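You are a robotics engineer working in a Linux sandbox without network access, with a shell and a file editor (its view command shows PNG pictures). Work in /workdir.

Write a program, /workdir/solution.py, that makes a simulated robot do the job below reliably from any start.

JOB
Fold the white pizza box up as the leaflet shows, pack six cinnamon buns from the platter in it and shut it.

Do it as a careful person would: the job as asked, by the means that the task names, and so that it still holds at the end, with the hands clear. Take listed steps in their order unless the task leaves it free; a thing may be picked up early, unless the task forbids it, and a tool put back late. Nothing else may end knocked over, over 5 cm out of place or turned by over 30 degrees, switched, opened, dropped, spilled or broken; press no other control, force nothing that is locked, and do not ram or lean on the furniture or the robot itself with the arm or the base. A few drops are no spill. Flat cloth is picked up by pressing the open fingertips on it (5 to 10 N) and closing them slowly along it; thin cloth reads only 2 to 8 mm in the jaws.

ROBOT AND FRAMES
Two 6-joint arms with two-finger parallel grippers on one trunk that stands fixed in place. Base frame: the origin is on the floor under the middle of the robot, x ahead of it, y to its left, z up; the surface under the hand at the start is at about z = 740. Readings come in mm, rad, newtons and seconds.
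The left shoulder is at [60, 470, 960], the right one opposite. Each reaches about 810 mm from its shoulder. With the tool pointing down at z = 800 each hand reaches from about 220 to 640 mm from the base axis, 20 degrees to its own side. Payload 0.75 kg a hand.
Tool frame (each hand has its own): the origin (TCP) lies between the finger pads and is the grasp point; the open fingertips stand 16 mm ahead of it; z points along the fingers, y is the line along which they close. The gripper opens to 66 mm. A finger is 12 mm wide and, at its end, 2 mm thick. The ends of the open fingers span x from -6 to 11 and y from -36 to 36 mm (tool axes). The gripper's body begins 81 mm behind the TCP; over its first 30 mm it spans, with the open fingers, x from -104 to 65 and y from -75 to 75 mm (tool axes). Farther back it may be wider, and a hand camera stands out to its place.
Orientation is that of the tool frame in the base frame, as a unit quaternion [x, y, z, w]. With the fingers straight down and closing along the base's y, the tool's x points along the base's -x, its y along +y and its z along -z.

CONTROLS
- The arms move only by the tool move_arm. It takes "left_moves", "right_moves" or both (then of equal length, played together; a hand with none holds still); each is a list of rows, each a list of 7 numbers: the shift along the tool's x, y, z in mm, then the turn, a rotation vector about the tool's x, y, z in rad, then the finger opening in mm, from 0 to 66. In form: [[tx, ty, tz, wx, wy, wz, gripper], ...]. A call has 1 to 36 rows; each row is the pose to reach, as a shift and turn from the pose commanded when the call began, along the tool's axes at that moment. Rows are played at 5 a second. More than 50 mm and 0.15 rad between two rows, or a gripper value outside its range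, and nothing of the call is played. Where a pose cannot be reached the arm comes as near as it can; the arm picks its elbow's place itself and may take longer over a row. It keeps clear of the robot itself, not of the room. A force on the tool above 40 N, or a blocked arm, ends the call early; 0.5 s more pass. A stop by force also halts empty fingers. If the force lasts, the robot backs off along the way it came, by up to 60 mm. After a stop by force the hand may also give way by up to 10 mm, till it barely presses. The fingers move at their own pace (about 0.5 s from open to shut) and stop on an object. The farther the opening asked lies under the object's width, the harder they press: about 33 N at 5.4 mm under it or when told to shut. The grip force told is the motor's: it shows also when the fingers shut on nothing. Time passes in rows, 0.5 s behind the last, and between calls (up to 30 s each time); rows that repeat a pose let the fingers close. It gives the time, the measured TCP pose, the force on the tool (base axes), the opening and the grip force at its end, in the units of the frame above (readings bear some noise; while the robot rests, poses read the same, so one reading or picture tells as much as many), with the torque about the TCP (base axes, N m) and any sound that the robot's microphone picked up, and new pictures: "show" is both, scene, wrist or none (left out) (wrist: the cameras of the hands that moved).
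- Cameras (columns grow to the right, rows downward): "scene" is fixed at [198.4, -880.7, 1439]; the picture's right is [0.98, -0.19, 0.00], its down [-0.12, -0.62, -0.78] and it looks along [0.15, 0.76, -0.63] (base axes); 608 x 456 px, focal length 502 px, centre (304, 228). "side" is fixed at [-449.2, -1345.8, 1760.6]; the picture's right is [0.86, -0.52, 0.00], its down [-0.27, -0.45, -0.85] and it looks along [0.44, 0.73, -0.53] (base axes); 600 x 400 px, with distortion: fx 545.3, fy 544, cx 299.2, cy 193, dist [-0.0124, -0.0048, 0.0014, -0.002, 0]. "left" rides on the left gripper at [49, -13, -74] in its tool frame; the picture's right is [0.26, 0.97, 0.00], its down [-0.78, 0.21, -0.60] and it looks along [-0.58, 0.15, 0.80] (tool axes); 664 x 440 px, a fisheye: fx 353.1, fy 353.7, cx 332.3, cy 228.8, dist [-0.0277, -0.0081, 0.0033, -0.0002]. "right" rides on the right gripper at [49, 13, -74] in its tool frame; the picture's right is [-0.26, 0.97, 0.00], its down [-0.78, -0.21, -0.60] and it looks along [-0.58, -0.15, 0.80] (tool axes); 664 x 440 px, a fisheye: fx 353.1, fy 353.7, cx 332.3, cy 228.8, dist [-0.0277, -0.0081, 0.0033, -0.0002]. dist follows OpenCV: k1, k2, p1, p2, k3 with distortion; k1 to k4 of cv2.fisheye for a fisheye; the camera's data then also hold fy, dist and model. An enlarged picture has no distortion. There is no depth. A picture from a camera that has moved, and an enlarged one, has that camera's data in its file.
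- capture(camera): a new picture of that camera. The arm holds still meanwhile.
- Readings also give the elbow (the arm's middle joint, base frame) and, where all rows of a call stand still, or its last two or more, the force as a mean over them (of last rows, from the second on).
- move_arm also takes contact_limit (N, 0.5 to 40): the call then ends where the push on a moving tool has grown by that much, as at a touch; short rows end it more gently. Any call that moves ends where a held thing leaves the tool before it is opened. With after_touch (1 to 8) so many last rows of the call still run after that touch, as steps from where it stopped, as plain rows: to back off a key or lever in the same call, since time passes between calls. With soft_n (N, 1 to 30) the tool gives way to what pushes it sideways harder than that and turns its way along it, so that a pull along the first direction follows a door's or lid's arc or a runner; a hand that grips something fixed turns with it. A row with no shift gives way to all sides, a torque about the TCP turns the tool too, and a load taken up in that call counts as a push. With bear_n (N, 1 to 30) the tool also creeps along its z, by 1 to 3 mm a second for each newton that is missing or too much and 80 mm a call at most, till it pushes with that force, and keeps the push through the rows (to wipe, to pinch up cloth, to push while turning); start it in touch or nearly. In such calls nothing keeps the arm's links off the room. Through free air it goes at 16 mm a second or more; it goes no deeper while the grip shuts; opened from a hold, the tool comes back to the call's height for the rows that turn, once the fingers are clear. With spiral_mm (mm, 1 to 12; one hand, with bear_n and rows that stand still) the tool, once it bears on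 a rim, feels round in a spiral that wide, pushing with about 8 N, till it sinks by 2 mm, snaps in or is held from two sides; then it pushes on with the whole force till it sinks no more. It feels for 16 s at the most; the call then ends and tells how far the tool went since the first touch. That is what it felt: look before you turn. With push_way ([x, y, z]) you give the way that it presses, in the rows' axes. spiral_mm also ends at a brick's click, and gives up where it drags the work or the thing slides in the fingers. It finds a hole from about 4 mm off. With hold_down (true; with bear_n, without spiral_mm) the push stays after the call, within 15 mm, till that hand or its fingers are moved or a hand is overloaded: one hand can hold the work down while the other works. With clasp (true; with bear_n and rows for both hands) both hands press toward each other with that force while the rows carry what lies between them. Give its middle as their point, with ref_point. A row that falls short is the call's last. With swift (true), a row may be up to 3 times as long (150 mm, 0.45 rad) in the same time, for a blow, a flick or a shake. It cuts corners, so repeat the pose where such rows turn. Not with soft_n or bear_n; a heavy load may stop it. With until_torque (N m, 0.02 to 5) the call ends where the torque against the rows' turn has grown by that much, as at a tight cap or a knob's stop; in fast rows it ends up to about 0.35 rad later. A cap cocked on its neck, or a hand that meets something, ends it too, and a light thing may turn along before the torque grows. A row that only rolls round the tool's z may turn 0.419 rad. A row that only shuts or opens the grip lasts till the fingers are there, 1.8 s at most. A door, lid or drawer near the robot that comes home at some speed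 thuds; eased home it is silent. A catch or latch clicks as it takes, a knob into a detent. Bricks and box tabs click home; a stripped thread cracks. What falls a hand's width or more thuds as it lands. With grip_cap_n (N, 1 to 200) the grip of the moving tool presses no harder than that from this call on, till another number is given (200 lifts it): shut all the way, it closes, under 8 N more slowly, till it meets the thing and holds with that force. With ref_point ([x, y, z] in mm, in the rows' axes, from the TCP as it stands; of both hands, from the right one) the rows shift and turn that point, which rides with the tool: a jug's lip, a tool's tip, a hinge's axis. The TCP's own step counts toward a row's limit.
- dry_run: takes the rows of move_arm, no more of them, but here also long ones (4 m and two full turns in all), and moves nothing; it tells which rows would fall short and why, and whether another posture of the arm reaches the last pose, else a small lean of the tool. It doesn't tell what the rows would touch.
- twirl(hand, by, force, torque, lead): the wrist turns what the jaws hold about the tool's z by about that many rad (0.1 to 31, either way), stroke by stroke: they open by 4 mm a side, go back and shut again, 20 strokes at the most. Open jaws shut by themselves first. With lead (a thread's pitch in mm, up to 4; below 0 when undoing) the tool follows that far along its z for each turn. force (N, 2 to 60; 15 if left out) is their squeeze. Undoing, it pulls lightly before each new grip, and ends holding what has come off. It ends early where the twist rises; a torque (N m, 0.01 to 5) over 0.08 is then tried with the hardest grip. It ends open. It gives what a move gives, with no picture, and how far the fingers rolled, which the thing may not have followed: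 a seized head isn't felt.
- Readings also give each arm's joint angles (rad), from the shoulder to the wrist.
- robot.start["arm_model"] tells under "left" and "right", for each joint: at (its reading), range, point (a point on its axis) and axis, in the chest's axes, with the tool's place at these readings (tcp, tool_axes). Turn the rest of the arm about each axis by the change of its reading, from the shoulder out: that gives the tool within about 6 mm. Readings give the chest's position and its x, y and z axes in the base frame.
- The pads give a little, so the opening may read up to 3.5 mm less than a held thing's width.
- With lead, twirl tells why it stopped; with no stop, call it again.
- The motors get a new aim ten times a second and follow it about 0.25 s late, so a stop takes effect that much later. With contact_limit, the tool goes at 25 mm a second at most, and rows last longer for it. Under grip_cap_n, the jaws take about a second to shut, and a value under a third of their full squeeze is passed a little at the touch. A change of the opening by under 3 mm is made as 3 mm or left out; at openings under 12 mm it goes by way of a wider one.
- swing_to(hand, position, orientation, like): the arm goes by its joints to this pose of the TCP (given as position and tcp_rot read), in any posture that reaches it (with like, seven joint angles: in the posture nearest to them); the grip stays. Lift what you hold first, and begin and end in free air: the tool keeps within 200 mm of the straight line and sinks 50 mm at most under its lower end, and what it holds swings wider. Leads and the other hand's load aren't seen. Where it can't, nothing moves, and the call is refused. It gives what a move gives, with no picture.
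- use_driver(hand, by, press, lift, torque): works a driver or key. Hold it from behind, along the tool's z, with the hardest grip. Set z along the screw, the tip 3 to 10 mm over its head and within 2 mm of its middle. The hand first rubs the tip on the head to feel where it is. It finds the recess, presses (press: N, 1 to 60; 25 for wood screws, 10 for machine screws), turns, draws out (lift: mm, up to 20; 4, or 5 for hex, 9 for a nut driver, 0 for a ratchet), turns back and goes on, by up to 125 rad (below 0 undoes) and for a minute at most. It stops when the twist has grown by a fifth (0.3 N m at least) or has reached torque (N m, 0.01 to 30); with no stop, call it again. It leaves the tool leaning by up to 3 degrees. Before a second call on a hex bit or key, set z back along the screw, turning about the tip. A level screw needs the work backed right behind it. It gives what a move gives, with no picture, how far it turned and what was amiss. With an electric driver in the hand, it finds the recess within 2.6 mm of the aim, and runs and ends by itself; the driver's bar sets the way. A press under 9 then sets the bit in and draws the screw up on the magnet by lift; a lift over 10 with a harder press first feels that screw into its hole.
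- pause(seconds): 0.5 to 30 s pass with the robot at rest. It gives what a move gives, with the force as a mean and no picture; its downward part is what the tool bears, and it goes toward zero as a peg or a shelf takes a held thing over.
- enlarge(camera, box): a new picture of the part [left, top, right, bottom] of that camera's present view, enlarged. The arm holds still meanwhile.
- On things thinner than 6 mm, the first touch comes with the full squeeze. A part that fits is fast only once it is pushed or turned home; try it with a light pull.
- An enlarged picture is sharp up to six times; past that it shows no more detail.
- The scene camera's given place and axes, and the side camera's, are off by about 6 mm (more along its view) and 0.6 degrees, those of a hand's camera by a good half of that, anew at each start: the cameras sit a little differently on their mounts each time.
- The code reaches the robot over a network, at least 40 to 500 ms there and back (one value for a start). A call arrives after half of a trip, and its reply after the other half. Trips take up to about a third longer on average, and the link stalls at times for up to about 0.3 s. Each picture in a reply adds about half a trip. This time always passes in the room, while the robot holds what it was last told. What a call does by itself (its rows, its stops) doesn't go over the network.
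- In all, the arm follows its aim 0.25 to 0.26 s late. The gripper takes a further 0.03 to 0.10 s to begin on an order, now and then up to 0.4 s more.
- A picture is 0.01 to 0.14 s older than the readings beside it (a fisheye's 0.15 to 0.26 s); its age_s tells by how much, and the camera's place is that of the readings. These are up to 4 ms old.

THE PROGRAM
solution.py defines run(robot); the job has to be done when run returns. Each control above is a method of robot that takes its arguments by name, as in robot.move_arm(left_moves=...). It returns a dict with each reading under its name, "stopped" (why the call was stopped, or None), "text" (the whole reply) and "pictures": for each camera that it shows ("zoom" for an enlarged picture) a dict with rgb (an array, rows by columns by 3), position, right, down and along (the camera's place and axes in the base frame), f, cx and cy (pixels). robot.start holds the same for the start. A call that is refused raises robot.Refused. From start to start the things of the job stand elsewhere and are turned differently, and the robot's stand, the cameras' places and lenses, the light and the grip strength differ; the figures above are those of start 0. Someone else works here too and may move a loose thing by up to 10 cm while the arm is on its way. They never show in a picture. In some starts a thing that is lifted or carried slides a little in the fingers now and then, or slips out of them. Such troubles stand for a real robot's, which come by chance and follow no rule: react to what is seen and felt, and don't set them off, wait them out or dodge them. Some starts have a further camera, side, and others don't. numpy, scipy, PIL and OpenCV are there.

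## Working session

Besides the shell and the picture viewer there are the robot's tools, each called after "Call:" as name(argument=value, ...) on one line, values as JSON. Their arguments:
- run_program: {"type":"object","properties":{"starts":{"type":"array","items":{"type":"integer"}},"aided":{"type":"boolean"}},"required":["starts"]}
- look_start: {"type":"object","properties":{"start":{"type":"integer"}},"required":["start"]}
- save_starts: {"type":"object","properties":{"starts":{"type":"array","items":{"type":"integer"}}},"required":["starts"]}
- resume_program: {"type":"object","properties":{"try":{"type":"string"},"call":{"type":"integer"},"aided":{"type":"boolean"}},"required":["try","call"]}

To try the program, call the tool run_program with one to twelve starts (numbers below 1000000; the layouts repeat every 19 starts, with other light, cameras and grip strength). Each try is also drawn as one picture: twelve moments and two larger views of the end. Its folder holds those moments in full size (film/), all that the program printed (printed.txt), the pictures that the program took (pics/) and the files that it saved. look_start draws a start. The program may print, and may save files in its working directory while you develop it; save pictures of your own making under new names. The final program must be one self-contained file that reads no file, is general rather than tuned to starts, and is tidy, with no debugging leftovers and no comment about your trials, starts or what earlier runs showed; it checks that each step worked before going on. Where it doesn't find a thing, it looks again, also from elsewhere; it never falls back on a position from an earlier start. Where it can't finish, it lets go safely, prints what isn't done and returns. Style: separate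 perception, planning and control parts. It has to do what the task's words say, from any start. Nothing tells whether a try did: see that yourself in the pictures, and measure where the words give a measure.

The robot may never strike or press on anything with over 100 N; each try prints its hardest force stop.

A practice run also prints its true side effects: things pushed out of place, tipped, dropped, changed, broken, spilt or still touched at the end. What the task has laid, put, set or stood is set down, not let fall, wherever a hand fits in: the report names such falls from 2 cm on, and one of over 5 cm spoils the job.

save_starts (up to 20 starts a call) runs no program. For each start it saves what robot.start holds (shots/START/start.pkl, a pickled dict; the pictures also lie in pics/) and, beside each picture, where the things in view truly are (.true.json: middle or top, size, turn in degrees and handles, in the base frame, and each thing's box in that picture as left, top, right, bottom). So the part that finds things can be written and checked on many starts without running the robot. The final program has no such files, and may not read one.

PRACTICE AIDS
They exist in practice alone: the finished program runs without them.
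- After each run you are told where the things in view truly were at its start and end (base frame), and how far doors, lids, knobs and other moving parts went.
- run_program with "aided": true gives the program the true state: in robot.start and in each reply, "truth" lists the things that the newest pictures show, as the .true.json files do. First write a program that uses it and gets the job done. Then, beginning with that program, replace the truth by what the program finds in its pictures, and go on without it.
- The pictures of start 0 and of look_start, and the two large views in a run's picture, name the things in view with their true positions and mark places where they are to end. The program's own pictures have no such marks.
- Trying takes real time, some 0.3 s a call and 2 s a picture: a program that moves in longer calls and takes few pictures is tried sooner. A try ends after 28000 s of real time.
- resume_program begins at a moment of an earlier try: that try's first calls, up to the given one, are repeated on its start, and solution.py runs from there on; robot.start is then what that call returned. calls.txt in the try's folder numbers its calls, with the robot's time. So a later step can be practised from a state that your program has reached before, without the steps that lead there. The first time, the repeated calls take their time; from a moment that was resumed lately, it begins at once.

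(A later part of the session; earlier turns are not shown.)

```bash
cd /workdir && wc -l src/* dev/*.py
```

```text
   296 src/a_geometry.py
   397 src/b_perception.py
   217 src/c_planning.py
   233 src/d_control.py
   163 src/e_job.py
   115 dev/arm0.py
     2 dev/build.py
    16 dev/cal0.py
    37 dev/cal1.py
    31 dev/cal2.py
    70 dev/exp.py
  1306 dev/final.py
    53 dev/fing.py
    95 dev/h.py
    27 dev/kin0.py
    16 dev/lib0.py
    12 dev/mont.py
     9 dev/outline.py
    22 dev/rect.py
     8 dev/sag0.py
    13 dev/sag1.py
    21 dev/sag2.py
    20 dev/sag3.py
    17 dev/sag4.py
    13 dev/sol_exp1.py
    21 dev/t_cal.py
    19 dev/t_edge.py
     8 dev/t_find.py
    20 dev/t_obs.py
    23 dev/t_plan.py
    19 dev/tip0.py
    24 dev/tip1.py
    13 dev/top.py
    24 dev/v.py
    69 dev/vis0.py
    24 dev/x.py
  3473 total
```

```bash
cd /workdir && cat src/a_geometry.py src/c_planning.py
```

```text
"""Fold a pizza box, pack six buns in it and shut it.

The file has four parts: geometry and models, perception, control, and the plan of the job.
Lengths are in mm, forces in N and angles in degrees, except for the arms' joints (rad).
"""
import contextlib
import itertools

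import cv2
import numpy as np
from scipy.ndimage import gaussian_filter, map_coordinates
from scipy.optimize import least_squares
from scipy.spatial.transform import Rotation


class Failed(Exception):
    """A step could not be done."""


# ======================================================================================
# Geometry and models
# ======================================================================================

TABLE = 740.0
DOWN = np.diag([-1.0, 1.0, -1.0])       # fingers down, closing along y
TIP_X, TIP_Z = 3.8, 16.0                # middle of the fingertips in the tool frame
OPEN = 66.0
PLATTER, PLATTER_TOP = np.array([260.0, 170.0]), TABLE + 10
BUN_RADIUS, BUN_HEIGHT = 25.0, 24.0


def sin(degrees):
    return np.sin(np.radians(degrees))


def cos(degrees):
    return np.cos(np.radians(degrees))


def unit(vector):
    vector = np.asarray(vector, float)
    return vector / (np.linalg.norm(vector, axis=-1, keepdims=True) + 1e-12)


def rot_x(degrees):
    c, s = cos(degrees), sin(degrees)
    return np.array([[1, 0, 0], [0, c, -s], [0, s, c]])


def rot_y(degrees):
    c, s = cos(degrees), sin(degrees)
    return np.array([[c, 0, s], [0, 1, 0], [-s, 0, c]])


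def rot_z(degrees):
    c, s = cos(degrees), sin(degrees)
    return np.array([[c, -s, 0], [s, c, 0], [0, 0, 1]])


def pose(position, rotation=np.eye(3)):
    frame = np.eye(4)
    frame[:3, :3], frame[:3, 3] = rotation, position
    return frame


def on_table(x, y, yaw):
    return pose([x, y, TABLE], rot_z(yaw))


def carry(frame, points):
    return np.asarray(points, float) @ frame[:3, :3].T + frame[:3, 3]


def from_twist(twist):
    return pose(twist[:3], Rotation.from_rotvec(twist[3:]).as_matrix())


def twist_between(start, end):
    """Shift and rotation vector that lead from one pose to another, in the first one's axes."""
    step = np.linalg.inv(start) @ end
    return np.r_[step[:3, 3], Rotation.from_matrix(step[:3, :3]).as_rotvec()]


def poses_between(start, end, step, turn):
    twist = twist_between(start, end)
    count = max(1, int(np.ceil(max(np.linalg.norm(twist[:3]) / step, np.linalg.norm(twist[3:]) / turn))))
    return [start @ from_twist(twist * k / count) for k in range(1, count + 1)]


def tool_pose(frame, point, rotation, finger=0.0):
    """Tool pose that puts the fingertip at tool y = `finger` on a point of a frame."""
    return frame @ pose(np.asarray(point, float) - rotation @ [TIP_X, finger, TIP_Z], rotation)


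class Kinematics:
    """One arm's six joints: waist, shoulder, elbow, forearm roll, wrist pitch and wrist roll."""

    UPPER, FORE, HAND = np.array([59.55, 0, 300.0]), 300.0, 199.8
    LOW = np.array([-3.0, -1.8, 0.45, -3.0, 0.0, -3.0])
    HIGH = np.array([3.0, 1.2, 3.05, 3.0, 2.15, 3.0])

    def __init__(self, side):
        self.shoulder = np.array([60.0, 470.0 if side == "left" else -470.0, 960.0])

    def chain(self, joints):
        """The tool's pose, the joints' axes and a point on each."""
        links = ([0, 0, 0], [0, 0, 0], self.UPPER, [0, 0, self.FORE], [0, 0, 0], [0, 0, 0])
        rotation, point, axes, points = np.eye(3), self.shoulder, [], []
        for angle, link, axis in zip(np.degrees(joints), links, (2, 1, 1, 2, 1, 2)):
            point = point + rotation @ link
            rotation = rotation @ (rot_z if axis == 2 else rot_y)(angle)
            axes.append(rotation[:, axis])
            points.append(point)
        return pose(point + self.HAND * rotation[:, 2], rotation), np.array(axes), np.array(points)

    def forward(self, joints):
        return self.chain(joints)[0]

    def inverse(self, tool):
        """Joint angles for a tool pose; beyond its reach the arm is taken as stretched."""
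        wrist = tool[:3, 3] - self.HAND * tool[:3, 2] - self.shoulder
        upper, crank = np.linalg.norm(self.UPPER), np.arctan2(self.UPPER[0], self.UPPER[2])
        bend = np.arccos(np.clip((wrist @ wrist - upper ** 2 - self.FORE ** 2) / (2 * upper * self.FORE), -1, 1))
        waist = np.arctan2(wrist[1], wrist[0])
        shoulder = (np.arctan2(np.hypot(*wrist[:2]), wrist[2]) - crank
                    - np.arctan2(self.FORE * np.sin(bend), upper + self.FORE * np.cos(bend)))
        rest = (rot_z(np.degrees(waist)) @ rot_y(np.degrees(shoulder + bend + crank))).T @ tool[:3, :3]
        return np.array([waist, shoulder, bend + crank, np.arctan2(rest[1, 2], rest[0, 2]),
                         np.arccos(np.clip(rest[2, 2], -1, 1)), np.arctan2(rest[2, 1], -rest[2, 0])])

    def reaches(self, tool):
        joints = self.inverse(tool)
        return bool(np.all(joints > self.LOW) and np.all(joints < self.HIGH))

    def gravity(self, joints):
        """Torque of the arm's own weight on each joint (N m)."""
        tool, axes, points = self.chain(joints)
        masses = ((0.8, (points[1] + points[2]) / 2, 2), (0.7, (points[2] + points[4]) / 2, 3),
                  (0.9, 0.65 * points[4] + 0.35 * tool[:3, 3], 5))
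        torque = np.zeros(6)
        for mass, middle, borne_by in masses:
            arms = (middle - points[:borne_by]) / 1000
            torque[:borne_by] -= 9.81 * mass * (arms[:, 1] * axes[:borne_by, 0] - arms[:, 0] * axes[:borne_by, 1])
        return torque


# The blank lies in the box frame: origin under the middle of the base, u across, v toward the
# front wall. "Right" is the side with u < 0.
CARD = 2.8
HALF_WIDTH, HALF_DEPTH, WALL = 101.5, 86.5, 53.5
LID_HINGE, LID_HALF_WIDTH, LID_DEPTH = -140.5, 97.5, 162.0


class Panel:
    """A convex piece of the blank. Its hinge passes through `hinge`, square to `outward`."""

    SPACING = 6.0

    def __init__(self, name, parent, hinge, outward, corners, creases, holes=()):
        self.name, self.parent = name, parent
        self.hinge, self.outward = np.array([*hinge, CARD / 2]), np.array([*outward, 0.0])
        corners = np.array(corners, float)
        sides = self.sides_of(corners)
        self.corners = np.array([[*c, z] for c in corners for z in (0, CARD)])
        self.planes = np.array([[0, 0, 1, -CARD], [0, 0, -1, 0]] + [[*n, 0, -n @ a] for a, _, n in sides])
        self.white = np.array([True, True] + [k in creases for k in range(len(sides))])
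        edges = [(*side, z, False) for side in sides for z in (0, CARD)]
        edges += [(a, b, -n, CARD, True) for hole in holes for a, b, n in self.sides_of(np.array(hole, float))]
        points, tangents, normals, in_hole = [], [], [], []
        for a, b, normal, z, hole in edges:
            count = int(np.linalg.norm(b - a) / self.SPACING)
            for share in (np.arange(count) + 1) / (count + 1):
                points.append([*(a + share * (b - a)), z])
                tangents.append([*unit(b - a), 0])
                normals.append([*normal, 0])
                in_hole.append(hole)
        self.points, self.tangents, self.normals, self.in_hole = map(np.array, (points, tangents, normals, in_hole))

    @staticmethod
    def sides_of(corners):
        sides = []
        for a, b in zip(corners, np.roll(corners, -1, 0)):
            normal = unit([b[1] - a[1], a[0] - b[0]])
            sides.append((a, b, normal * np.sign(normal @ (a - corners.mean(0)))))
        return sides

    def bent(self, angle):
        axes = np.stack([self.outward, np.cross([0, 0, 1], self.outward), [0, 0, 1]], 1)
        rotation = axes @ rot_y(-angle) @ axes.T
        return pose(self.hinge - rotation @ self.hinge, rotation)


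def blank_panels():
    def strip(name, parent, near, far, near_half, far_half, creases):
        corners = [(-near_half, near), (near_half, near), (far_half, far), (-far_half, far)]
        return Panel(name, parent, (0, near), (0, np.sign(far - near)), corners, creases)

    slots = [[(s * 37.7, 78), (s * 74.7, 78), (s * 74.7, 82.8), (s * 37.7, 82.8)] for s in (-1, 1)]
    base = [(s * HALF_WIDTH, t * HALF_DEPTH) for s, t in ((-1, -1), (1, -1), (1, 1), (-1, 1))]
    panels = [Panel("base", None, (0, 0), (1, 0), base, range(4), slots),
              strip("front wall", "base", HALF_DEPTH, 140, 102.8, 102.8, (0, 2)),
              strip("wall top", "front wall", 140, 147, 99, 99, (0, 2)),
              strip("inner wall", "wall top", 147, 197.5, 98.8, 96.0, (0,)),
              strip("back wall", "base", -HALF_DEPTH, LID_HINGE, 101.6, 101.6, (0, 2)),
              strip("lid", "back wall", LID_HINGE, LID_HINGE - LID_DEPTH, LID_HALF_WIDTH, LID_HALF_WIDTH, range(4)),
              strip("lid flap", "lid", LID_HINGE - LID_DEPTH, -347.5, 93.3, 81, (0,))]
    side = [(HALF_WIDTH, -83.6), (HALF_WIDTH, 83.6), (155.0, 83.6), (155.0, -83.6)]
    ear = [(105.4, 83.6), (153.1, 83.6), (153.1, 123.0), (143.1, 143.2), (105.4, 143.2)]
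    wing = [(LID_HALF_WIDTH, -146), (LID_HALF_WIDTH, -296.5), (142.7, -278.2), (142.7, -194.8), (133.1, -176.8),
            (124.1, -163.3), (115.0, -153.4), (106.7, -147.6)]
    tab = [(38.3, 197.5), (74.8, 197.5), (71.5, 200.6), (41.2, 200.6)]
    for hand, s in (("right", -1), ("left", 1)):
        panels += [Panel(f"{hand} side", "base", (s * HALF_WIDTH, 0), (s, 0), np.multiply(side, (s, 1)), (0, 1, 3)),
                   Panel(f"{hand} lid wing", "lid", (s * LID_HALF_WIDTH, 0), (s, 0), np.multiply(wing, (s, 1)), (0,)),
                   Panel(f"{hand} tab", "inner wall", (0, 197.5), (0, 1), np.multiply(tab, (s, 1)), (0,))]
        panels += [Panel(f"{hand} {end} ear", f"{hand} side", (0, t * 83.6), (0, t), np.multiply(ear, (s, t)), (0,))
                   for end, t in (("front", 1), ("back", -1))]
    return {panel.name: panel for panel in panels}


PANELS = blank_panels()
HINGES = [name for name in PANELS if name != "base" and not name.endswith("tab")]


def hanging_on(names):
    """The named panels and all that hang on them."""
    found = []
    for name, panel in PANELS.items():
        if name in names or panel.parent in found:
            found.append(name)
    return found


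class Box:
    """Where the box stands and how far each of its creases is bent."""

    def __init__(self, x, y, yaw, angles=None):
        self.x, self.y, self.yaw = x, y, yaw
        self.angles = dict(angles or dict.fromkeys(HINGES, 0.0))

    @property
    def frame(self):
        return on_table(self.x, self.y, self.yaw)

    def moved(self, x, y, yaw):
        return Box(x, y, yaw, self.angles)

    def bent(self, angles):
        return Box(self.x, self.y, self.yaw, {**self.angles, **angles})

    def panel_frames(self):
        frames = {None: self.frame}
        for name, panel in PANELS.items():
            frames[name] = frames[panel.parent] @ panel.bent(self.angles.get(name, 0.0))
        return frames

    def corners(self, names=PANELS):
        frames = self.panel_frames()
        return np.concatenate([carry(frames[name], PANELS[name].corners) for name in names])

    def first_hits(self, origin, rays):
        """For each ray: the distance to the card, and whether it meets a white face there."""
        frames = self.panel_frames()
        nearest, white = np.full(len(rays), np.inf), np.zeros(len(rays), bool)
        for name, panel in PANELS.items():
            planes = panel.planes @ np.linalg.inv(frames[name])
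            slope = rays @ planes[:, :3].T
            crossing = -(planes @ [*origin, 1]) / np.where(abs(slope) < 1e-9, 1e-9, slope)
            entries = np.where(slope < 0, crossing, -np.inf)
            entry, leaving = entries.max(1), np.where(slope >= 0, crossing, np.inf).min(1)
            hit = (entry < leaving) & (entry > 0) & (entry < nearest)
            nearest[hit], white[hit] = entry[hit], panel.white[entries.argmax(1)[hit]]
        return nearest, white

    def footprint(self, grid, margin=0.0):
        """Mask of the cells of a table grid that lie under the card."""
        mask = np.zeros(grid.shape, np.uint8)
        for name in PANELS:
            cells = np.round(grid.cells(self.corners([name])) * 16).astype(np.int32)
            cv2.fillConvexPoly(mask, cv2.convexHull(cells), 1, shift=4)
        return cv2.distanceTransform(1 - mask, cv2.DIST_L2, 3) * grid.step <= margin


class Grid:
    """Square cells over a part of the table; columns run along x and rows along y."""

    def __init__(self, x_range, y_range, step):
        self.origin, self.step = np.array([x_range[0], y_range[0]], float), step
        self.xy = np.stack(np.meshgrid(np.arange(*x_range, step), np.arange(*y_range, step)), -1)
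        self.shape = self.xy.shape[:2]

    def cells(self, points):
        return (np.asarray(points)[..., :2] - self.origin) / self.step

    def points(self, height):
        return np.dstack([self.xy, np.full(self.shape, height)])


# ======================================================================================
# Planning
# ======================================================================================

ACROSS = rot_z(90) @ DOWN               # fingers down, closing along x
CLEAR = 110.0                           # fingertips this far above the card pass over the walls


def view_pose(arm, target, rotation, height, ahead=16):
    """Tool pose whose camera is `height` over the table and has the target `ahead` degrees off the fingers' line."""
    ray = rotation @ [-sin(ahead), 0, cos(ahead)]
    camera = np.array([*target[:2], TABLE]) + ray * height / ray[2]
    tool = pose(camera - rotation @ arm.mount[:3, 3], rotation)
    tool[0, 3] = np.clip(tool[0, 3], 285, 450)
    for _ in range(40):
        if not arm.kinematics.reaches(tool):
            tool[:2, 3] += 10 * unit(arm.kinematics.shoulder[:2] - tool[:2, 3])
    return tool


def calibration_views(arm, box):
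    """Poses that show the blank from many directions, so that each joint's offset tells."""
    views = {"right": ((0, 0, 0, 360, 14), (-25, -15, -15, 290, 12), (0, 0, -15, 260, 14), (45, 25, 0, 300, 14),
                       (90, 0, -22, 300, 20), (90, 0, 0, 330, 20), (90, 0, 0, 230, 25)),
             "left": ((-90, 0, 0, 380, 30), (-120, -10, -10, 330, 25), (-90, 0, -20, 330, 20),
                      (-50, 0, -15, 330, 22), (-30, -25, -10, 280, 20), (0, -35, 0, 330, 12))}[arm.side]
    target = carry(box.frame, [0, 60 if arm.side == "left" else 0, 0])
    return [view_pose(arm, target, rot_z(yaw) @ rot_x(side) @ rot_y(lean) @ DOWN, height, ahead)
            for yaw, side, lean, height, ahead in views]


def tips_at(first, second, roll=0.0):
    """Tool pose and opening that put the two fingertips on two points, the tool's y pointing toward +v."""
    first, second = np.array(first, float), np.array(second, float)
    across = unit(second - first) * np.sign(second[1] - first[1])
    along = unit([0, 0, -1] + across * across[2])
    rotation = np.stack([np.cross(across, along), across, along], 1) @ rot_y(roll)
    return tool_pose(np.eye(4), (first + second) / 2, rotation), np.linalg.norm(second - first)


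def raised(tool, height):
    return pose([0, 0, height]) @ tool


class Crease:
    """A crease that is worked with one fingertip on the card beside it and the other on the flap's edge.

    Card springs back, so a flap is raised in several goes and at last folded over to `overfold`.
    """

    def __init__(self, name, middle, inward, length, goal, overfold=None, flip=False, inset=7.0, edge=1.4):
        self.name, self.length, self.goal, self.overfold = name, length, goal, overfold
        self.frame, self.inset, self.edge = pose([*middle, CARD], rot_z(inward)), inset, edge
        self.rotation, self.inner_finger = rot_z(-90 if flip else 90) @ DOWN, 0.5 if flip else -0.5

    def angle(self, box):
        return box.angles[self.name] + (box.angles["wall top"] if self.name == "inner wall" else 0)

    def overhang(self, angle):
        """How far beyond the crease the flap's edge lies."""
        return max(self.length * cos(angle) + 0.8 * (self.edge - CARD / 2) * sin(angle), self.edge)

    def hand(self, inset, tilt, gap, height=0.0):
        return tool_pose(self.frame, [inset, 0, height], rot_y(tilt) @ self.rotation, self.inner_finger * gap)

    def tilt_of(self, tool):
        inward = self.frame[:3, :3].T @ tool[:3, 1] * self.inner_finger
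        return np.degrees(np.arctan2(-inward[2], inward[0]))

    def key_poses(self):
        return [self.hand(self.inset, 0, OPEN), self.hand(self.inset, 45, 55), self.hand(self.length - 5, 40, 30)]


SIDES = [Crease("left side", (HALF_WIDTH, 0), 180, WALL, 76, 152, flip=True),
         Crease("right side", (-HALF_WIDTH, 0), 0, WALL, 76, 152)]
ROLL = Crease("inner wall", (-16, 140), -90, 57.5, 88, 175, edge=7)
FRONT_WALL = Crease("front wall", (-16, HALF_DEPTH), -90, 61.6, 14, inset=1.5)
LID_FLAPS = [Crease("lid flap", (-16, LID_HINGE - LID_DEPTH), 90, 45, 85, 170, flip=True),
             Crease("left lid wing", (LID_HALF_WIDTH, -236), 180, 45.2, 80, 165, flip=True),
             Crease("right lid wing", (-LID_HALF_WIDTH, -236), 0, 45.2, 80, 165)]


class Ear:
    """An ear is swept inward by one fingertip, which circles the other one as that presses on the base."""

    PIVOT = (13, -43)
    SWEEP = [(-25, 10), (-10, 17), (0, 20), (14, 19), (25, 8), (27, -8), (23, -20)]
    RETURN = [(24, -17), (25, -12), (25, -6), (24, 0), (23, 6), (22, 11), (20, 16)]

    def __init__(self, hand, end):
        self.name, self.signs = f"{hand} {end} ear", (1 if hand == "left" else -1, 1 if end == "front" else -1)
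        self.middle = np.array([70 * self.signs[0], 75 * self.signs[1], 0])

    def hand(self, tip):
        """Tool pose and opening with the sweeping fingertip so far inside the side and beyond the ear's crease."""
        def point(inside, beyond, height):
            return self.signs[0] * (HALF_WIDTH - inside), self.signs[1] * (83.7 + beyond), CARD + height

        return tips_at(point(*self.PIVOT, 0), point(*tip, 0.06 * np.linalg.norm(np.subtract(tip, self.PIVOT))))

    def path(self):
        sweep = [tip for a, b in zip(self.SWEEP, self.SWEEP[1:]) for tip in np.linspace(a, b, 4)[1:]]
        return [self.hand(tip) for tip in sweep + self.RETURN]

    def key_poses(self):
        return [self.hand(tip)[0] for tip in self.SWEEP[::3]]


class RollOver:
    """The left hand's way of standing the front wall up and rolling the inner wall down over the ears."""

    ACROSS_AT, SIDE_LEAN, LEAN = -5.0, -25.0, 38.0
    HOLD = tool_pose(np.eye(4), [-15, -25, CARD], rot_x(30) @ DOWN, -5)
    LOCKED = {name: 90.0 for name in ("front wall", "wall top", "inner wall", "left side", "right side",
                                      "left front ear", "right front ear")}

    @classmethod
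    def hand(cls, outer, inner):
        """Tool pose and opening for the fingertips' (v, height) outside and inside the wall."""
        return tips_at([cls.ACROSS_AT, *inner], [cls.ACROSS_AT, *outer], cls.SIDE_LEAN)

    @classmethod
    def behind_wall(cls, angle, radius):
        outer = np.array([HALF_DEPTH + radius * cos(angle) + CARD / 2, CARD / 2 + radius * sin(angle)])
        return cls.hand(outer, outer + OPEN * np.array([-cos(cls.LEAN), sin(cls.LEAN)]))

    @classmethod
    def approach(cls):
        return cls.behind_wall(7, 62)[0]

    @classmethod
    def raising(cls):
        return [cls.behind_wall(8, 54)] + [cls.behind_wall(angle, 47 - angle / 18) for angle in range(9, 91, 9)]

    @classmethod
    def rolling(cls):
        outside = HALF_DEPTH + CARD / 2
        tips = np.array([(40, 42, 72), (37, 46, 60), (34, 48, 50), (30, 52, 40), (26, 60, 30), (25, 69, 27), (25, 76, 26)])
        steps = [step for a, b in zip(tips, tips[1:]) for step in np.linspace(a, b, 3)[1:]]
        return [cls.hand((outside, height), inner) for height, *inner in [tips[0], *steps]]

    @classmethod
    def key_poses(cls):
        return [cls.approach(), cls.rolling()[-1][0]]


def handle(side):
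    """Tool pose, in the box frame, that holds a standing side between the fingers."""
    return tool_pose(np.eye(4), [HALF_WIDTH if side == "left side" else -HALF_WIDTH, 0, 24], ACROSS)


DRAG = tool_pose(np.eye(4), [0, -40, CARD], ACROSS)


class Room:
    """Tells how much space the box and the hands have at any place on the table."""

    STAND_FOOT, STAND_TOP, ARM_REACH = 125.0, 182.0, 590.0       # the robot's stand ends at these x
    HAND = np.array([(x, y, -81) for x in (-104, -20, 65) for y in (-75, 0, 75)]
                    + [(x, y, -200) for x in (-40, 40) for y in (-40, 40)] + [(4, -45, 0), (4, 45, 0)])

    def __init__(self, standing, platter):
        self.standing, self.to_standing = standing, self.distances(standing)
        self.set_platter(platter)

    def set_platter(self, platter):
        self.platter, self.to_anything = platter, self.distances(self.standing | platter_mask(WORK_AREA, platter))

    @staticmethod
    def distances(mask):
        outside, inside = (cv2.distanceTransform(np.uint8(m), cv2.DIST_L2, 5) for m in (~mask, mask))
        return np.minimum(outside - inside, 100) * WORK_AREA.step

    def margins(self, places, box, hands):
        """The least clearance of the card and of the (arm, pose in the box frame) pairs at each (x, y, yaw)."""
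        places = np.atleast_2d(places)

        def placed(points):
            flat = (points[:, 0] + 1j * points[:, 1]) * np.exp(1j * np.radians(places[:, 2:]))
            return np.stack([flat.real + places[:, :1], flat.imag + places[:, 1:2]], -1)

        def clearance(points, distances, edge):
            xy = placed(points)
            cells = np.clip(np.round(WORK_AREA.cells(xy)).astype(int), 0, np.subtract(distances.shape[::-1], 1))
            return np.minimum(distances[cells[..., 1], cells[..., 0]], xy[..., 0] - edge).min(1, initial=np.inf)

        outline = cv2.convexHull(np.float32(box.moved(0, 0, 0).corners()[:, :2]))[:, 0]
        outline = np.concatenate([np.linspace(a, b, int(np.linalg.norm(b - a) / 40) + 1, endpoint=False)
                                  for a, b in zip(outline, np.roll(outline, -1, 0))])
        margins = [clearance(outline, self.to_anything, self.STAND_FOOT)]
        for arm, tool in hands:
            points, wrist = carry(tool, self.HAND), carry(tool, [[0, 0, -Kinematics.HAND]])
            reach = np.linalg.norm(placed(wrist)[:, 0] - arm.kinematics.shoulder[:2], axis=1)
            margins += [clearance(points[points[:, 2] < 45], self.to_anything, self.STAND_FOOT),
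                        clearance(points[:9], self.to_standing, self.STAND_TOP),
                        clearance(points[9:], self.to_standing, 0),
                        self.ARM_REACH - np.hypot(reach, TABLE + wrist[0, 2] - arm.kinematics.shoulder[2])]
        return np.min(margins, 0)

    def margin(self, box, hands):
        return self.margins([box.x, box.y, box.yaw], box, hands)[0]

    def best_place(self, box, hands, mover, may_turn, later=()):
        """The roomiest place for the hands' work, and if possible for later work, that the mover can slide the box to."""
        here = np.array([box.x, box.y, box.yaw])
        yaws = np.r_[box.yaw, np.arange(-16, 17, 4)] if may_turn else [box.yaw]
        places = np.array(list(itertools.product(np.arange(300, 521, 6), np.arange(-300, -60, 8), yaws)), float)
        tightest = np.min([self.margins(here + share * (places - here), box, [mover])
                           for share in (0.15, 0.35, 0.6, 0.8, 1)], 0)
        places = np.vstack([here, places[tightest > min(2, self.margin(box, [mover]) - 2)]])
        margins = self.margins(places, box, hands)
        scores = (np.minimum(margins, 12) + np.minimum(margins, 28) + 0.6 * np.clip(self.margins(places, box, later), -10, 20)
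                  - 0.02 * np.linalg.norm((places - here)[:, :2], axis=1) - 0.04 * abs(places[:, 1] + 200)
                  - 0.7 * abs(places[:, 2]))
        return box.moved(*places[scores.argmax()]), scores.max()
```

```bash
cd /workdir && cat src/d_control.py src/e_job.py
```

```text
# ======================================================================================
# Control
# ======================================================================================

class Stopped(Exception):
    """A move ended before its last row."""


class Arm:
    """Moves one hand to true poses, allowing for joint offsets, sag and friction."""

    SAG = np.array([0, 2.75, 3.1, 12, 9, 0]) / 1000             # rad per N m of the arm's own weight
    FRICTION = np.array([4.2, 0.5, 0, 3, 2, 6]) / 1000          # rad
    LOAD_FRICTION = np.array([0, 1.75, 2.5, 0, 0, 0]) / 1000    # rad per N m
    STIFFNESS = np.array([130, 215, 210, 80, 130, 30.0])        # N m per rad

    def __init__(self, robot, side):
        self.robot, self.side, self.kinematics = robot, side, Kinematics(side)
        self.reading, self.opening, self.way = robot.start, OPEN, np.zeros(6)
        self.given_mount = np.linalg.inv(self.read_pose) @ given_place(robot.start["pictures"][side])
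        self.set_calibration(np.zeros(6), self.given_mount)
        self.rest_here()

    def set_calibration(self, offsets, mount):
        self.offsets, self.mount = offsets, mount

    @property
    def read_pose(self):
        return pose(self.reading[f"{self.side}_position"],
                    Rotation.from_quat(self.reading[f"{self.side}_tcp_rot"]).as_matrix())

    @property
    def joints(self):
        return self.kinematics.inverse(self.read_pose)

    @property
    def pose(self):
        return self.kinematics.forward(self.joints + self.offsets)

    @property
    def goal(self):
        return self.kinematics.forward(self.aim + self.offsets)

    @property
    def gap(self):
        return self.reading[f"{self.side}_finger_gap"]

    def rest_here(self):
        """Take the present pose as the goal, and reckon the command that holds the free arm there."""
        self.aim, self.trim = self.joints, np.zeros(6)
        self.command = self.command_for(self.pose, np.zeros(3))

    def command_for(self, target, push):
        """The pose to command so that the hand comes to a true pose and pushes there."""
        joints = self.kinematics.inverse(target) - self.offsets
        moved = abs(joints - self.aim) > 0.0006
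        self.way, self.aim = np.where(moved, np.sign(joints - self.aim), self.way), np.where(moved, joints, self.aim)
        tool, axes, points = self.kinematics.chain(joints)
        torque = np.cross(axes, (carry(tool, [0, 0, TIP_Z]) - points) / 1000) @ push
        weight = self.kinematics.gravity(joints)
        friction = (self.FRICTION + self.LOAD_FRICTION * abs(weight - torque)) * self.way
        return self.kinematics.forward(joints - self.SAG * weight + friction + torque / self.STIFFNESS + self.trim)

    def send(self, rows, **options):
        self.reading = self.robot.move_arm(**{f"{self.side}_moves": np.array(rows, float).tolist()}, **options)
        if self.reading["stopped"]:
            self.aim, self.command = self.joints, self.read_pose
            raise Stopped(self.reading["stopped"])

    def play(self, poses, grips=None, push=(0, 0, 0), **options):
        """Go through true poses, one to a row, pushing with the given force."""
        grips = np.clip(np.broadcast_to(self.opening if grips is None else grips, len(poses)), 0, OPEN)
        steps, last = [], self.command
        for target, grip, force in zip(poses, grips, np.broadcast_to(push, (len(poses), 3))):
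            command = self.command_for(target, force)
            steps += [(step, grip) for step in poses_between(last, command, 48, 0.145)]
            last = command
        self.aim = self.kinematics.inverse(poses[-1]) - self.offsets
        for first in range(0, len(steps), 36):
            rows = [[*twist_between(self.command, step), grip] for step, grip in steps[first:first + 36]]
            self.command, self.opening = steps[first + len(rows) - 1]
            self.send(rows, **options)

    def move(self, target, grip=None, step=30, turn=0.1, **options):
        self.play(poses_between(self.goal, target, step, turn) + [target], grip, **options)

    def travel(self, target, grip=None, step=44, **options):
        """A long move through free air: the TCP goes straight, while the joints pick the way to turn."""
        start, joints = self.goal, self.kinematics.inverse(target) - self.offsets
        path = [self.kinematics.forward(self.aim + share * (joints - self.aim) + self.offsets)
                for share in np.linspace(0, 1, 21)]
        turn = sum(np.linalg.norm(twist_between(a, b)[3:]) for a, b in zip(path, path[1:]))
        count = int(max(np.linalg.norm(target[:3, 3] - start[:3, 3]) / step, turn / 0.13)) + 1
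        poses = [pose(start[:3, 3] + share * (target[:3, 3] - start[:3, 3]),
                      self.kinematics.forward(self.aim + share * (joints - self.aim) + self.offsets)[:3, :3])
                 for share in np.arange(1, count + 1) / count]
        self.play(poses + [target], grip, **options)
        if np.linalg.norm(self.pose[:3, 3] - target[:3, 3]) > 8:
            self.rest_here()
            self.move(target)

    def grip(self, opening, **options):
        self.opening = opening
        self.send([[0, 0, 0, 0, 0, 0, opening]], **options)

    def error(self):
        twist = twist_between(self.goal, self.pose)
        return max(np.linalg.norm(twist[:3]), 140 * np.linalg.norm(twist[3:]))

    def settle(self, tolerance=0.8):
        """Trim the command until the free hand is where it should be."""
        for _ in range(3):
            if self.error() < tolerance:
                return
            error = self.aim - self.joints
            error[abs(error) < 0.0008] = 0
            self.trim = np.clip(self.trim + error * np.where(np.sign(error) == self.way, 0.9, 0.5), -0.006, 0.006)
            self.way = np.where(error != 0, np.sign(error), self.way)
            self.play([self.goal] * 2)

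    def capture(self):
        """A picture of the hand's camera, and the joint readings that go with it."""
        data = self.robot.capture(camera=self.side)["pictures"][self.side]
        return data, self.kinematics.inverse(given_place(data) @ np.linalg.inv(self.given_mount))

    def picture(self, data=None, joints=None):
        if data is None:
            data, joints = self.capture()
        tool = self.kinematics.forward(joints + self.offsets)
        return Picture(data, tool @ self.mount, finger_hulls(tool, self.gap))


PRESS = (0, 0, -16)


def touch_down(arm, tool, opening, tolerance=0.8, **options):
    """Come down from above to a pose on the card and press there."""
    arm.move(raised(tool, 4), opening, step=28, **options)
    arm.settle(tolerance)
    arm.play([raised(tool, 1.5), tool, tool, tool], push=[(0, 0, 0)] * 2 + [PRESS] * 2)


def lift_clear(arm, height=CLEAR):
    """Raise the hand straight up until its fingertips are clear of the box."""
    arm.move(raised(arm.goal, max(0, TABLE + height + TIP_Z - arm.goal[2, 3])), step=36)
    if arm.error() > 6:
        arm.rest_here()


def drag(arm, frame, shift):
    """Slide the box over the table under the pressing fingertips."""
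    start, lag = frame @ DRAG, 7
    arm.travel(raised(start, CLEAR), OPEN)
    arm.move(start)
    arm.play([start] * 2, push=(0, 0, -12))
    arm.move(pose([*(shift + lag * unit(shift)), 0]) @ start, step=10, push=(0, 0, -12))


def slide_by_side(arm, side, frame, goal):
    """Take a standing side between the fingers and slide the box to another place."""
    arm.travel(raised(frame @ handle(side), CLEAR - 24), 56)
    arm.move(frame @ handle(side))
    arm.grip(0, grip_cap_n=18)
    try:
        arm.move(goal @ handle(side), step=14, turn=0.05)
    finally:
        arm.grip(56)


class Pinch:
    """One go at a crease: the hand rocks about the fingertip that presses beside it, and the other lifts the flap."""

    def __init__(self, arm, frame, crease, angle):
        self.arm, self.frame, self.crease, self.angle = arm, frame, crease, angle
        self.overhang, self.folds_over = crease.overhang(angle), angle > 50 and crease.overfold is not None
        if self.folds_over:
            self.inset = min(crease.length - 5, 61 - self.overhang)
        else:
            self.inset = max(crease.inset, min(14 if angle > 10 else 7, 60 - self.overhang))
        self.tilt = -np.degrees(2.7 / (self.inset + crease.length)) if angle < 3 else -2.0
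        self.gap = min(OPEN, self.inset + self.overhang + 6)

    def hand(self, tilt, gap):
        return self.frame @ self.crease.hand(self.inset, tilt, gap)

    def rock(self, *stages, squeeze=False, **options):
        """Each stage is (tilt, gap, most degrees to a row). The fingers answer sooner than the arm, so they wait a row."""
        rows = [(self.tilt, self.gap)]
        for tilt, gap, pace in stages:
            count = int(np.ceil(max(1, abs(tilt - rows[-1][0]) / pace, abs(gap - rows[-1][1]) / 5)))
            rows += list(np.linspace(rows[-1], (tilt, gap), count + 1)[1:])
        self.tilt, self.gap = rows[-1]
        self.arm.play([self.hand(*row) for row in rows[1:] + rows[-1:]], 0 if squeeze else [gap for _, gap in rows],
                      PRESS, **options)

    def raise_flap(self):
        self.rock((self.tilt, self.inset + self.overhang + 0.5, 1), grip_cap_n=8)
        if self.angle < 10:
            self.arm.grip(0)
            gap = self.arm.gap
            self.rock((1, gap, 0.7), (6, gap, 1.2), (16, gap, 2), squeeze=True)
        else:
            self.rock((self.tilt, self.gap - 3, 1), (self.tilt, self.gap - 3, 1), squeeze=True)
            self.rock((16, self.arm.gap, 3), squeeze=True)
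        for tilt in (26, 36, 45):
            if self.arm.gap < (self.gap - 8 if self.angle < 10 else 5):
                return
            self.rock((tilt, self.arm.gap, 3), squeeze=True)

    def fold_over(self):
        slope = 180 - self.crease.overfold
        gap = (self.inset * sin(slope) + self.crease.edge) / sin(slope + 40)
        self.rock((20, min(self.gap, self.inset + 12), 6), (40, gap, 6), grip_cap_n=25)

    def let_go(self):
        self.tilt, self.gap = self.crease.tilt_of(np.linalg.inv(self.frame) @ self.arm.pose), self.arm.gap
        self.rock((max(self.tilt - 8, -1.5), min(OPEN, self.gap + 6), 6), (-1.5, OPEN, 7))

    def run(self):
        touch_down(self.arm, self.hand(self.tilt, self.gap), self.gap)
        with contextlib.suppress(Stopped):
            self.fold_over() if self.folds_over else self.raise_flap()
        self.let_go()


def sweep_ear(arm, frame, ear):
    start, opening = ear.hand(ear.SWEEP[0])
    arm.travel(raised(frame @ start, CLEAR), opening, grip_cap_n=25)
    touch_down(arm, frame @ start, opening, 1.5)
    poses, openings = zip(*ear.path())
    arm.play([frame @ tool for tool in poses], openings, PRESS)


# ======================================================================================
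# The job
# ======================================================================================

PARKED = {"left": pose([300, 280, 1040], DOWN), "right": pose([310, -540, 1040], DOWN)}


class Job:
    def __init__(self, robot):
        self.robot, self.left, self.right = robot, Arm(robot, "left"), Arm(robot, "right")
        self.box, self.frame, self.room = Box(0, 0, 0), None, None

    # ---- Looking

    def park(self, arm):
        lift_clear(arm, 200)
        arm.travel(PARKED[arm.side], OPEN)

    def fixed_pictures(self):
        for camera in ("scene", "side"):
            if camera in self.robot.start["pictures"]:
                yield Picture(self.robot.capture(camera=camera)["pictures"][camera])

    def survey(self):
        """Find the blank, calibrate both arms on it, and map what else stands on the table."""
        self.park(self.left)
        for attempt in range(4):
            pictures = itertools.chain(self.fixed_pictures(), [self.right.picture()])
            self.box = max((find_blank(picture, self.box) for picture in pictures), key=lambda found: found[1])[0]
            shots = {arm: [] for arm in (self.left, self.right)}
            for arm, other in ((self.right, self.left), (self.left, self.right)):
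                for view in calibration_views(arm, self.box):
                    arm.travel(view, OPEN)
                    shots[arm].append(arm.capture())
                self.park(arm)
            if self.calibrate_on(shots):
                pictures = [arm.picture(*shot) for arm in shots for shot in shots[arm]]
                self.room = Room(standing_things(pictures, self.box), self.look_for_platter())
                return
        raise Failed("the flat blank was not found")

    def calibrate_on(self, shots):
        sightings = []
        for arm in shots:
            for data, joints in shots[arm]:
                picture = arm.picture(data, joints)
                covariance = sight_blank(picture, self.box)
                if covariance is not None:
                    sightings.append((arm, joints, np.linalg.inv(self.box.frame) @ picture.place, covariance))
        if any(sum(sighting[0] is arm for sighting in sightings) < 4 for arm in shots):
            return False
        fingers = {arm: sight_fingers([data for data, _ in shots[arm]], arm.given_mount, arm.gap) for arm in shots}
        self.box, misfits = calibrate(list(shots), sightings, fingers, self.box)
        self.frame = self.box.frame
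        return misfits.max() < 4

    def look_for_platter(self):
        for x, y in ((300, 130), (380, 130), (320, 240), (330, 30)):
            self.left.travel(pose([x, y, 1030], DOWN), OPEN)
            platter = find_platter(self.left.picture())
            if platter is not None:
                return platter
        raise Failed("the platter was not found")

    def hover(self, arm, spot=(0, -20, 0), yaw=None, height=290):
        """Bring a hand's camera over a spot of the box."""
        yaw = (90 if arm is self.right else -60) if yaw is None else yaw
        lift_clear(arm)
        arm.travel(view_pose(arm, carry(self.box.frame, spot), rot_z(yaw) @ DOWN, height, 14), OPEN)

    def look(self, arm, worked=()):
        """Bring the box up to date from where the hand is; failing that, search for it from farther off."""
        found = track_box(arm.picture(), self.box, worked)
        spot = self.box.moved(0, 0, 0).corners(worked or ["base"]).mean(0) * [0.7, 0.7, 0]
        for yaw, height in ((None, 300), (0, 360), (40 if arm is self.right else -90, 340)):
            if found is None:
                self.hover(arm, spot, yaw, height)
                picture = arm.picture()
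                found = (track_box(picture, self.box, worked, 40, 12)
                         or track_box(picture, find_blank(picture, self.box)[0], worked, 40, 12))
        if found is None:
            raise Failed("the box was lost from sight")
        self.box, self.frame = found

    # ---- Placing the box

    @contextlib.contextmanager
    def working(self, arm):
        """However a move at the box ends, the hand comes clear of it."""
        with contextlib.suppress(Stopped):
            yield
        lift_clear(arm)

    def make_room(self, hands):
        """Slide the box until the hands' poses are within reach and clear of everything. True if it was moved."""
        later = [(self.right, tool) for hand in ("left", "right") for tool in Ear(hand, "front").key_poses()]
        for attempt in range(5):
            if self.room.margin(self.box, hands) > 5:
                break
            movers = [(None, DRAG)] + [(side, handle(side)) for side in ("left side", "right side")
                                       if self.box.angles[side] > 60
                                       and self.room.margin(self.box, [(self.right, handle(side))]) > -3]
            options = [(*self.room.best_place(self.box, hands, (self.right, tool), bool(side), later), side)
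                       for side, tool in movers]
            goal, _, side = max(options, key=lambda option: option[1] + 3 * bool(option[2]))
            shift = np.array([goal.x - self.box.x, goal.y - self.box.y])
            if np.linalg.norm(shift) < 4 and abs(goal.yaw - self.box.yaw) < 2:
                break
            with self.working(self.right):
                if side:
                    slide_by_side(self.right, side, self.frame, goal.frame)
                else:
                    drag(self.right, self.frame, shift)
            self.box = goal
            self.hover(self.right)
            self.look(self.right)
        if self.room.margin(self.box, hands) < -12:
            raise Failed("there is no room to work on the box")
        return attempt > 0

    # ---- Folding

    def fold(self, crease):
        """Work a crease until its flap stays up."""
        arm, folded_over, hovering = self.right, 0, False
        for _ in range(14):
            if self.make_room([(arm, tool) for tool in crease.key_poses()]) or not hovering:
                arm.travel(self.frame @ crease.hand(crease.inset, 0, OPEN, CLEAR), OPEN)
                self.look(arm)
            pinch = Pinch(arm, self.frame, crease, crease.angle(self.box))
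            with self.working(arm):
                arm.travel(raised(pinch.hand(pinch.tilt, pinch.gap), 75), pinch.gap)
                pinch.run()
            self.look(arm, [crease.name])
            folded_over, hovering = folded_over + pinch.folds_over, True
            if crease.angle(self.box) > crease.goal - 6 * max(0, folded_over - 1):
                return
        raise Failed(f"the {crease.name} would not stay up")

    def roomiest_first(self, parts):
        return sorted(parts, key=lambda part: -self.room.margin(self.box, [(self.right, tool) for tool in part.key_poses()]))

    def fold_sides(self):
        for side in self.roomiest_first(SIDES):
            self.fold(side)

    def fold_ears(self, end):
        arm = self.right
        for ear in self.roomiest_first([Ear("right", end), Ear("left", end)]):
            for _ in range(4):
                self.make_room([(arm, tool) for tool in ear.key_poses()])
                self.hover(arm, ear.middle, 0, 230)
                self.look(arm)
                with self.working(arm):
                    sweep_ear(arm, self.frame, ear)
                self.hover(arm, ear.middle, 0, 230)
                self.look(arm, [ear.name])
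                if self.box.angles[ear.name] > 60:
                    break
            else:
                raise Failed(f"the {ear.name} would not stay in")
```

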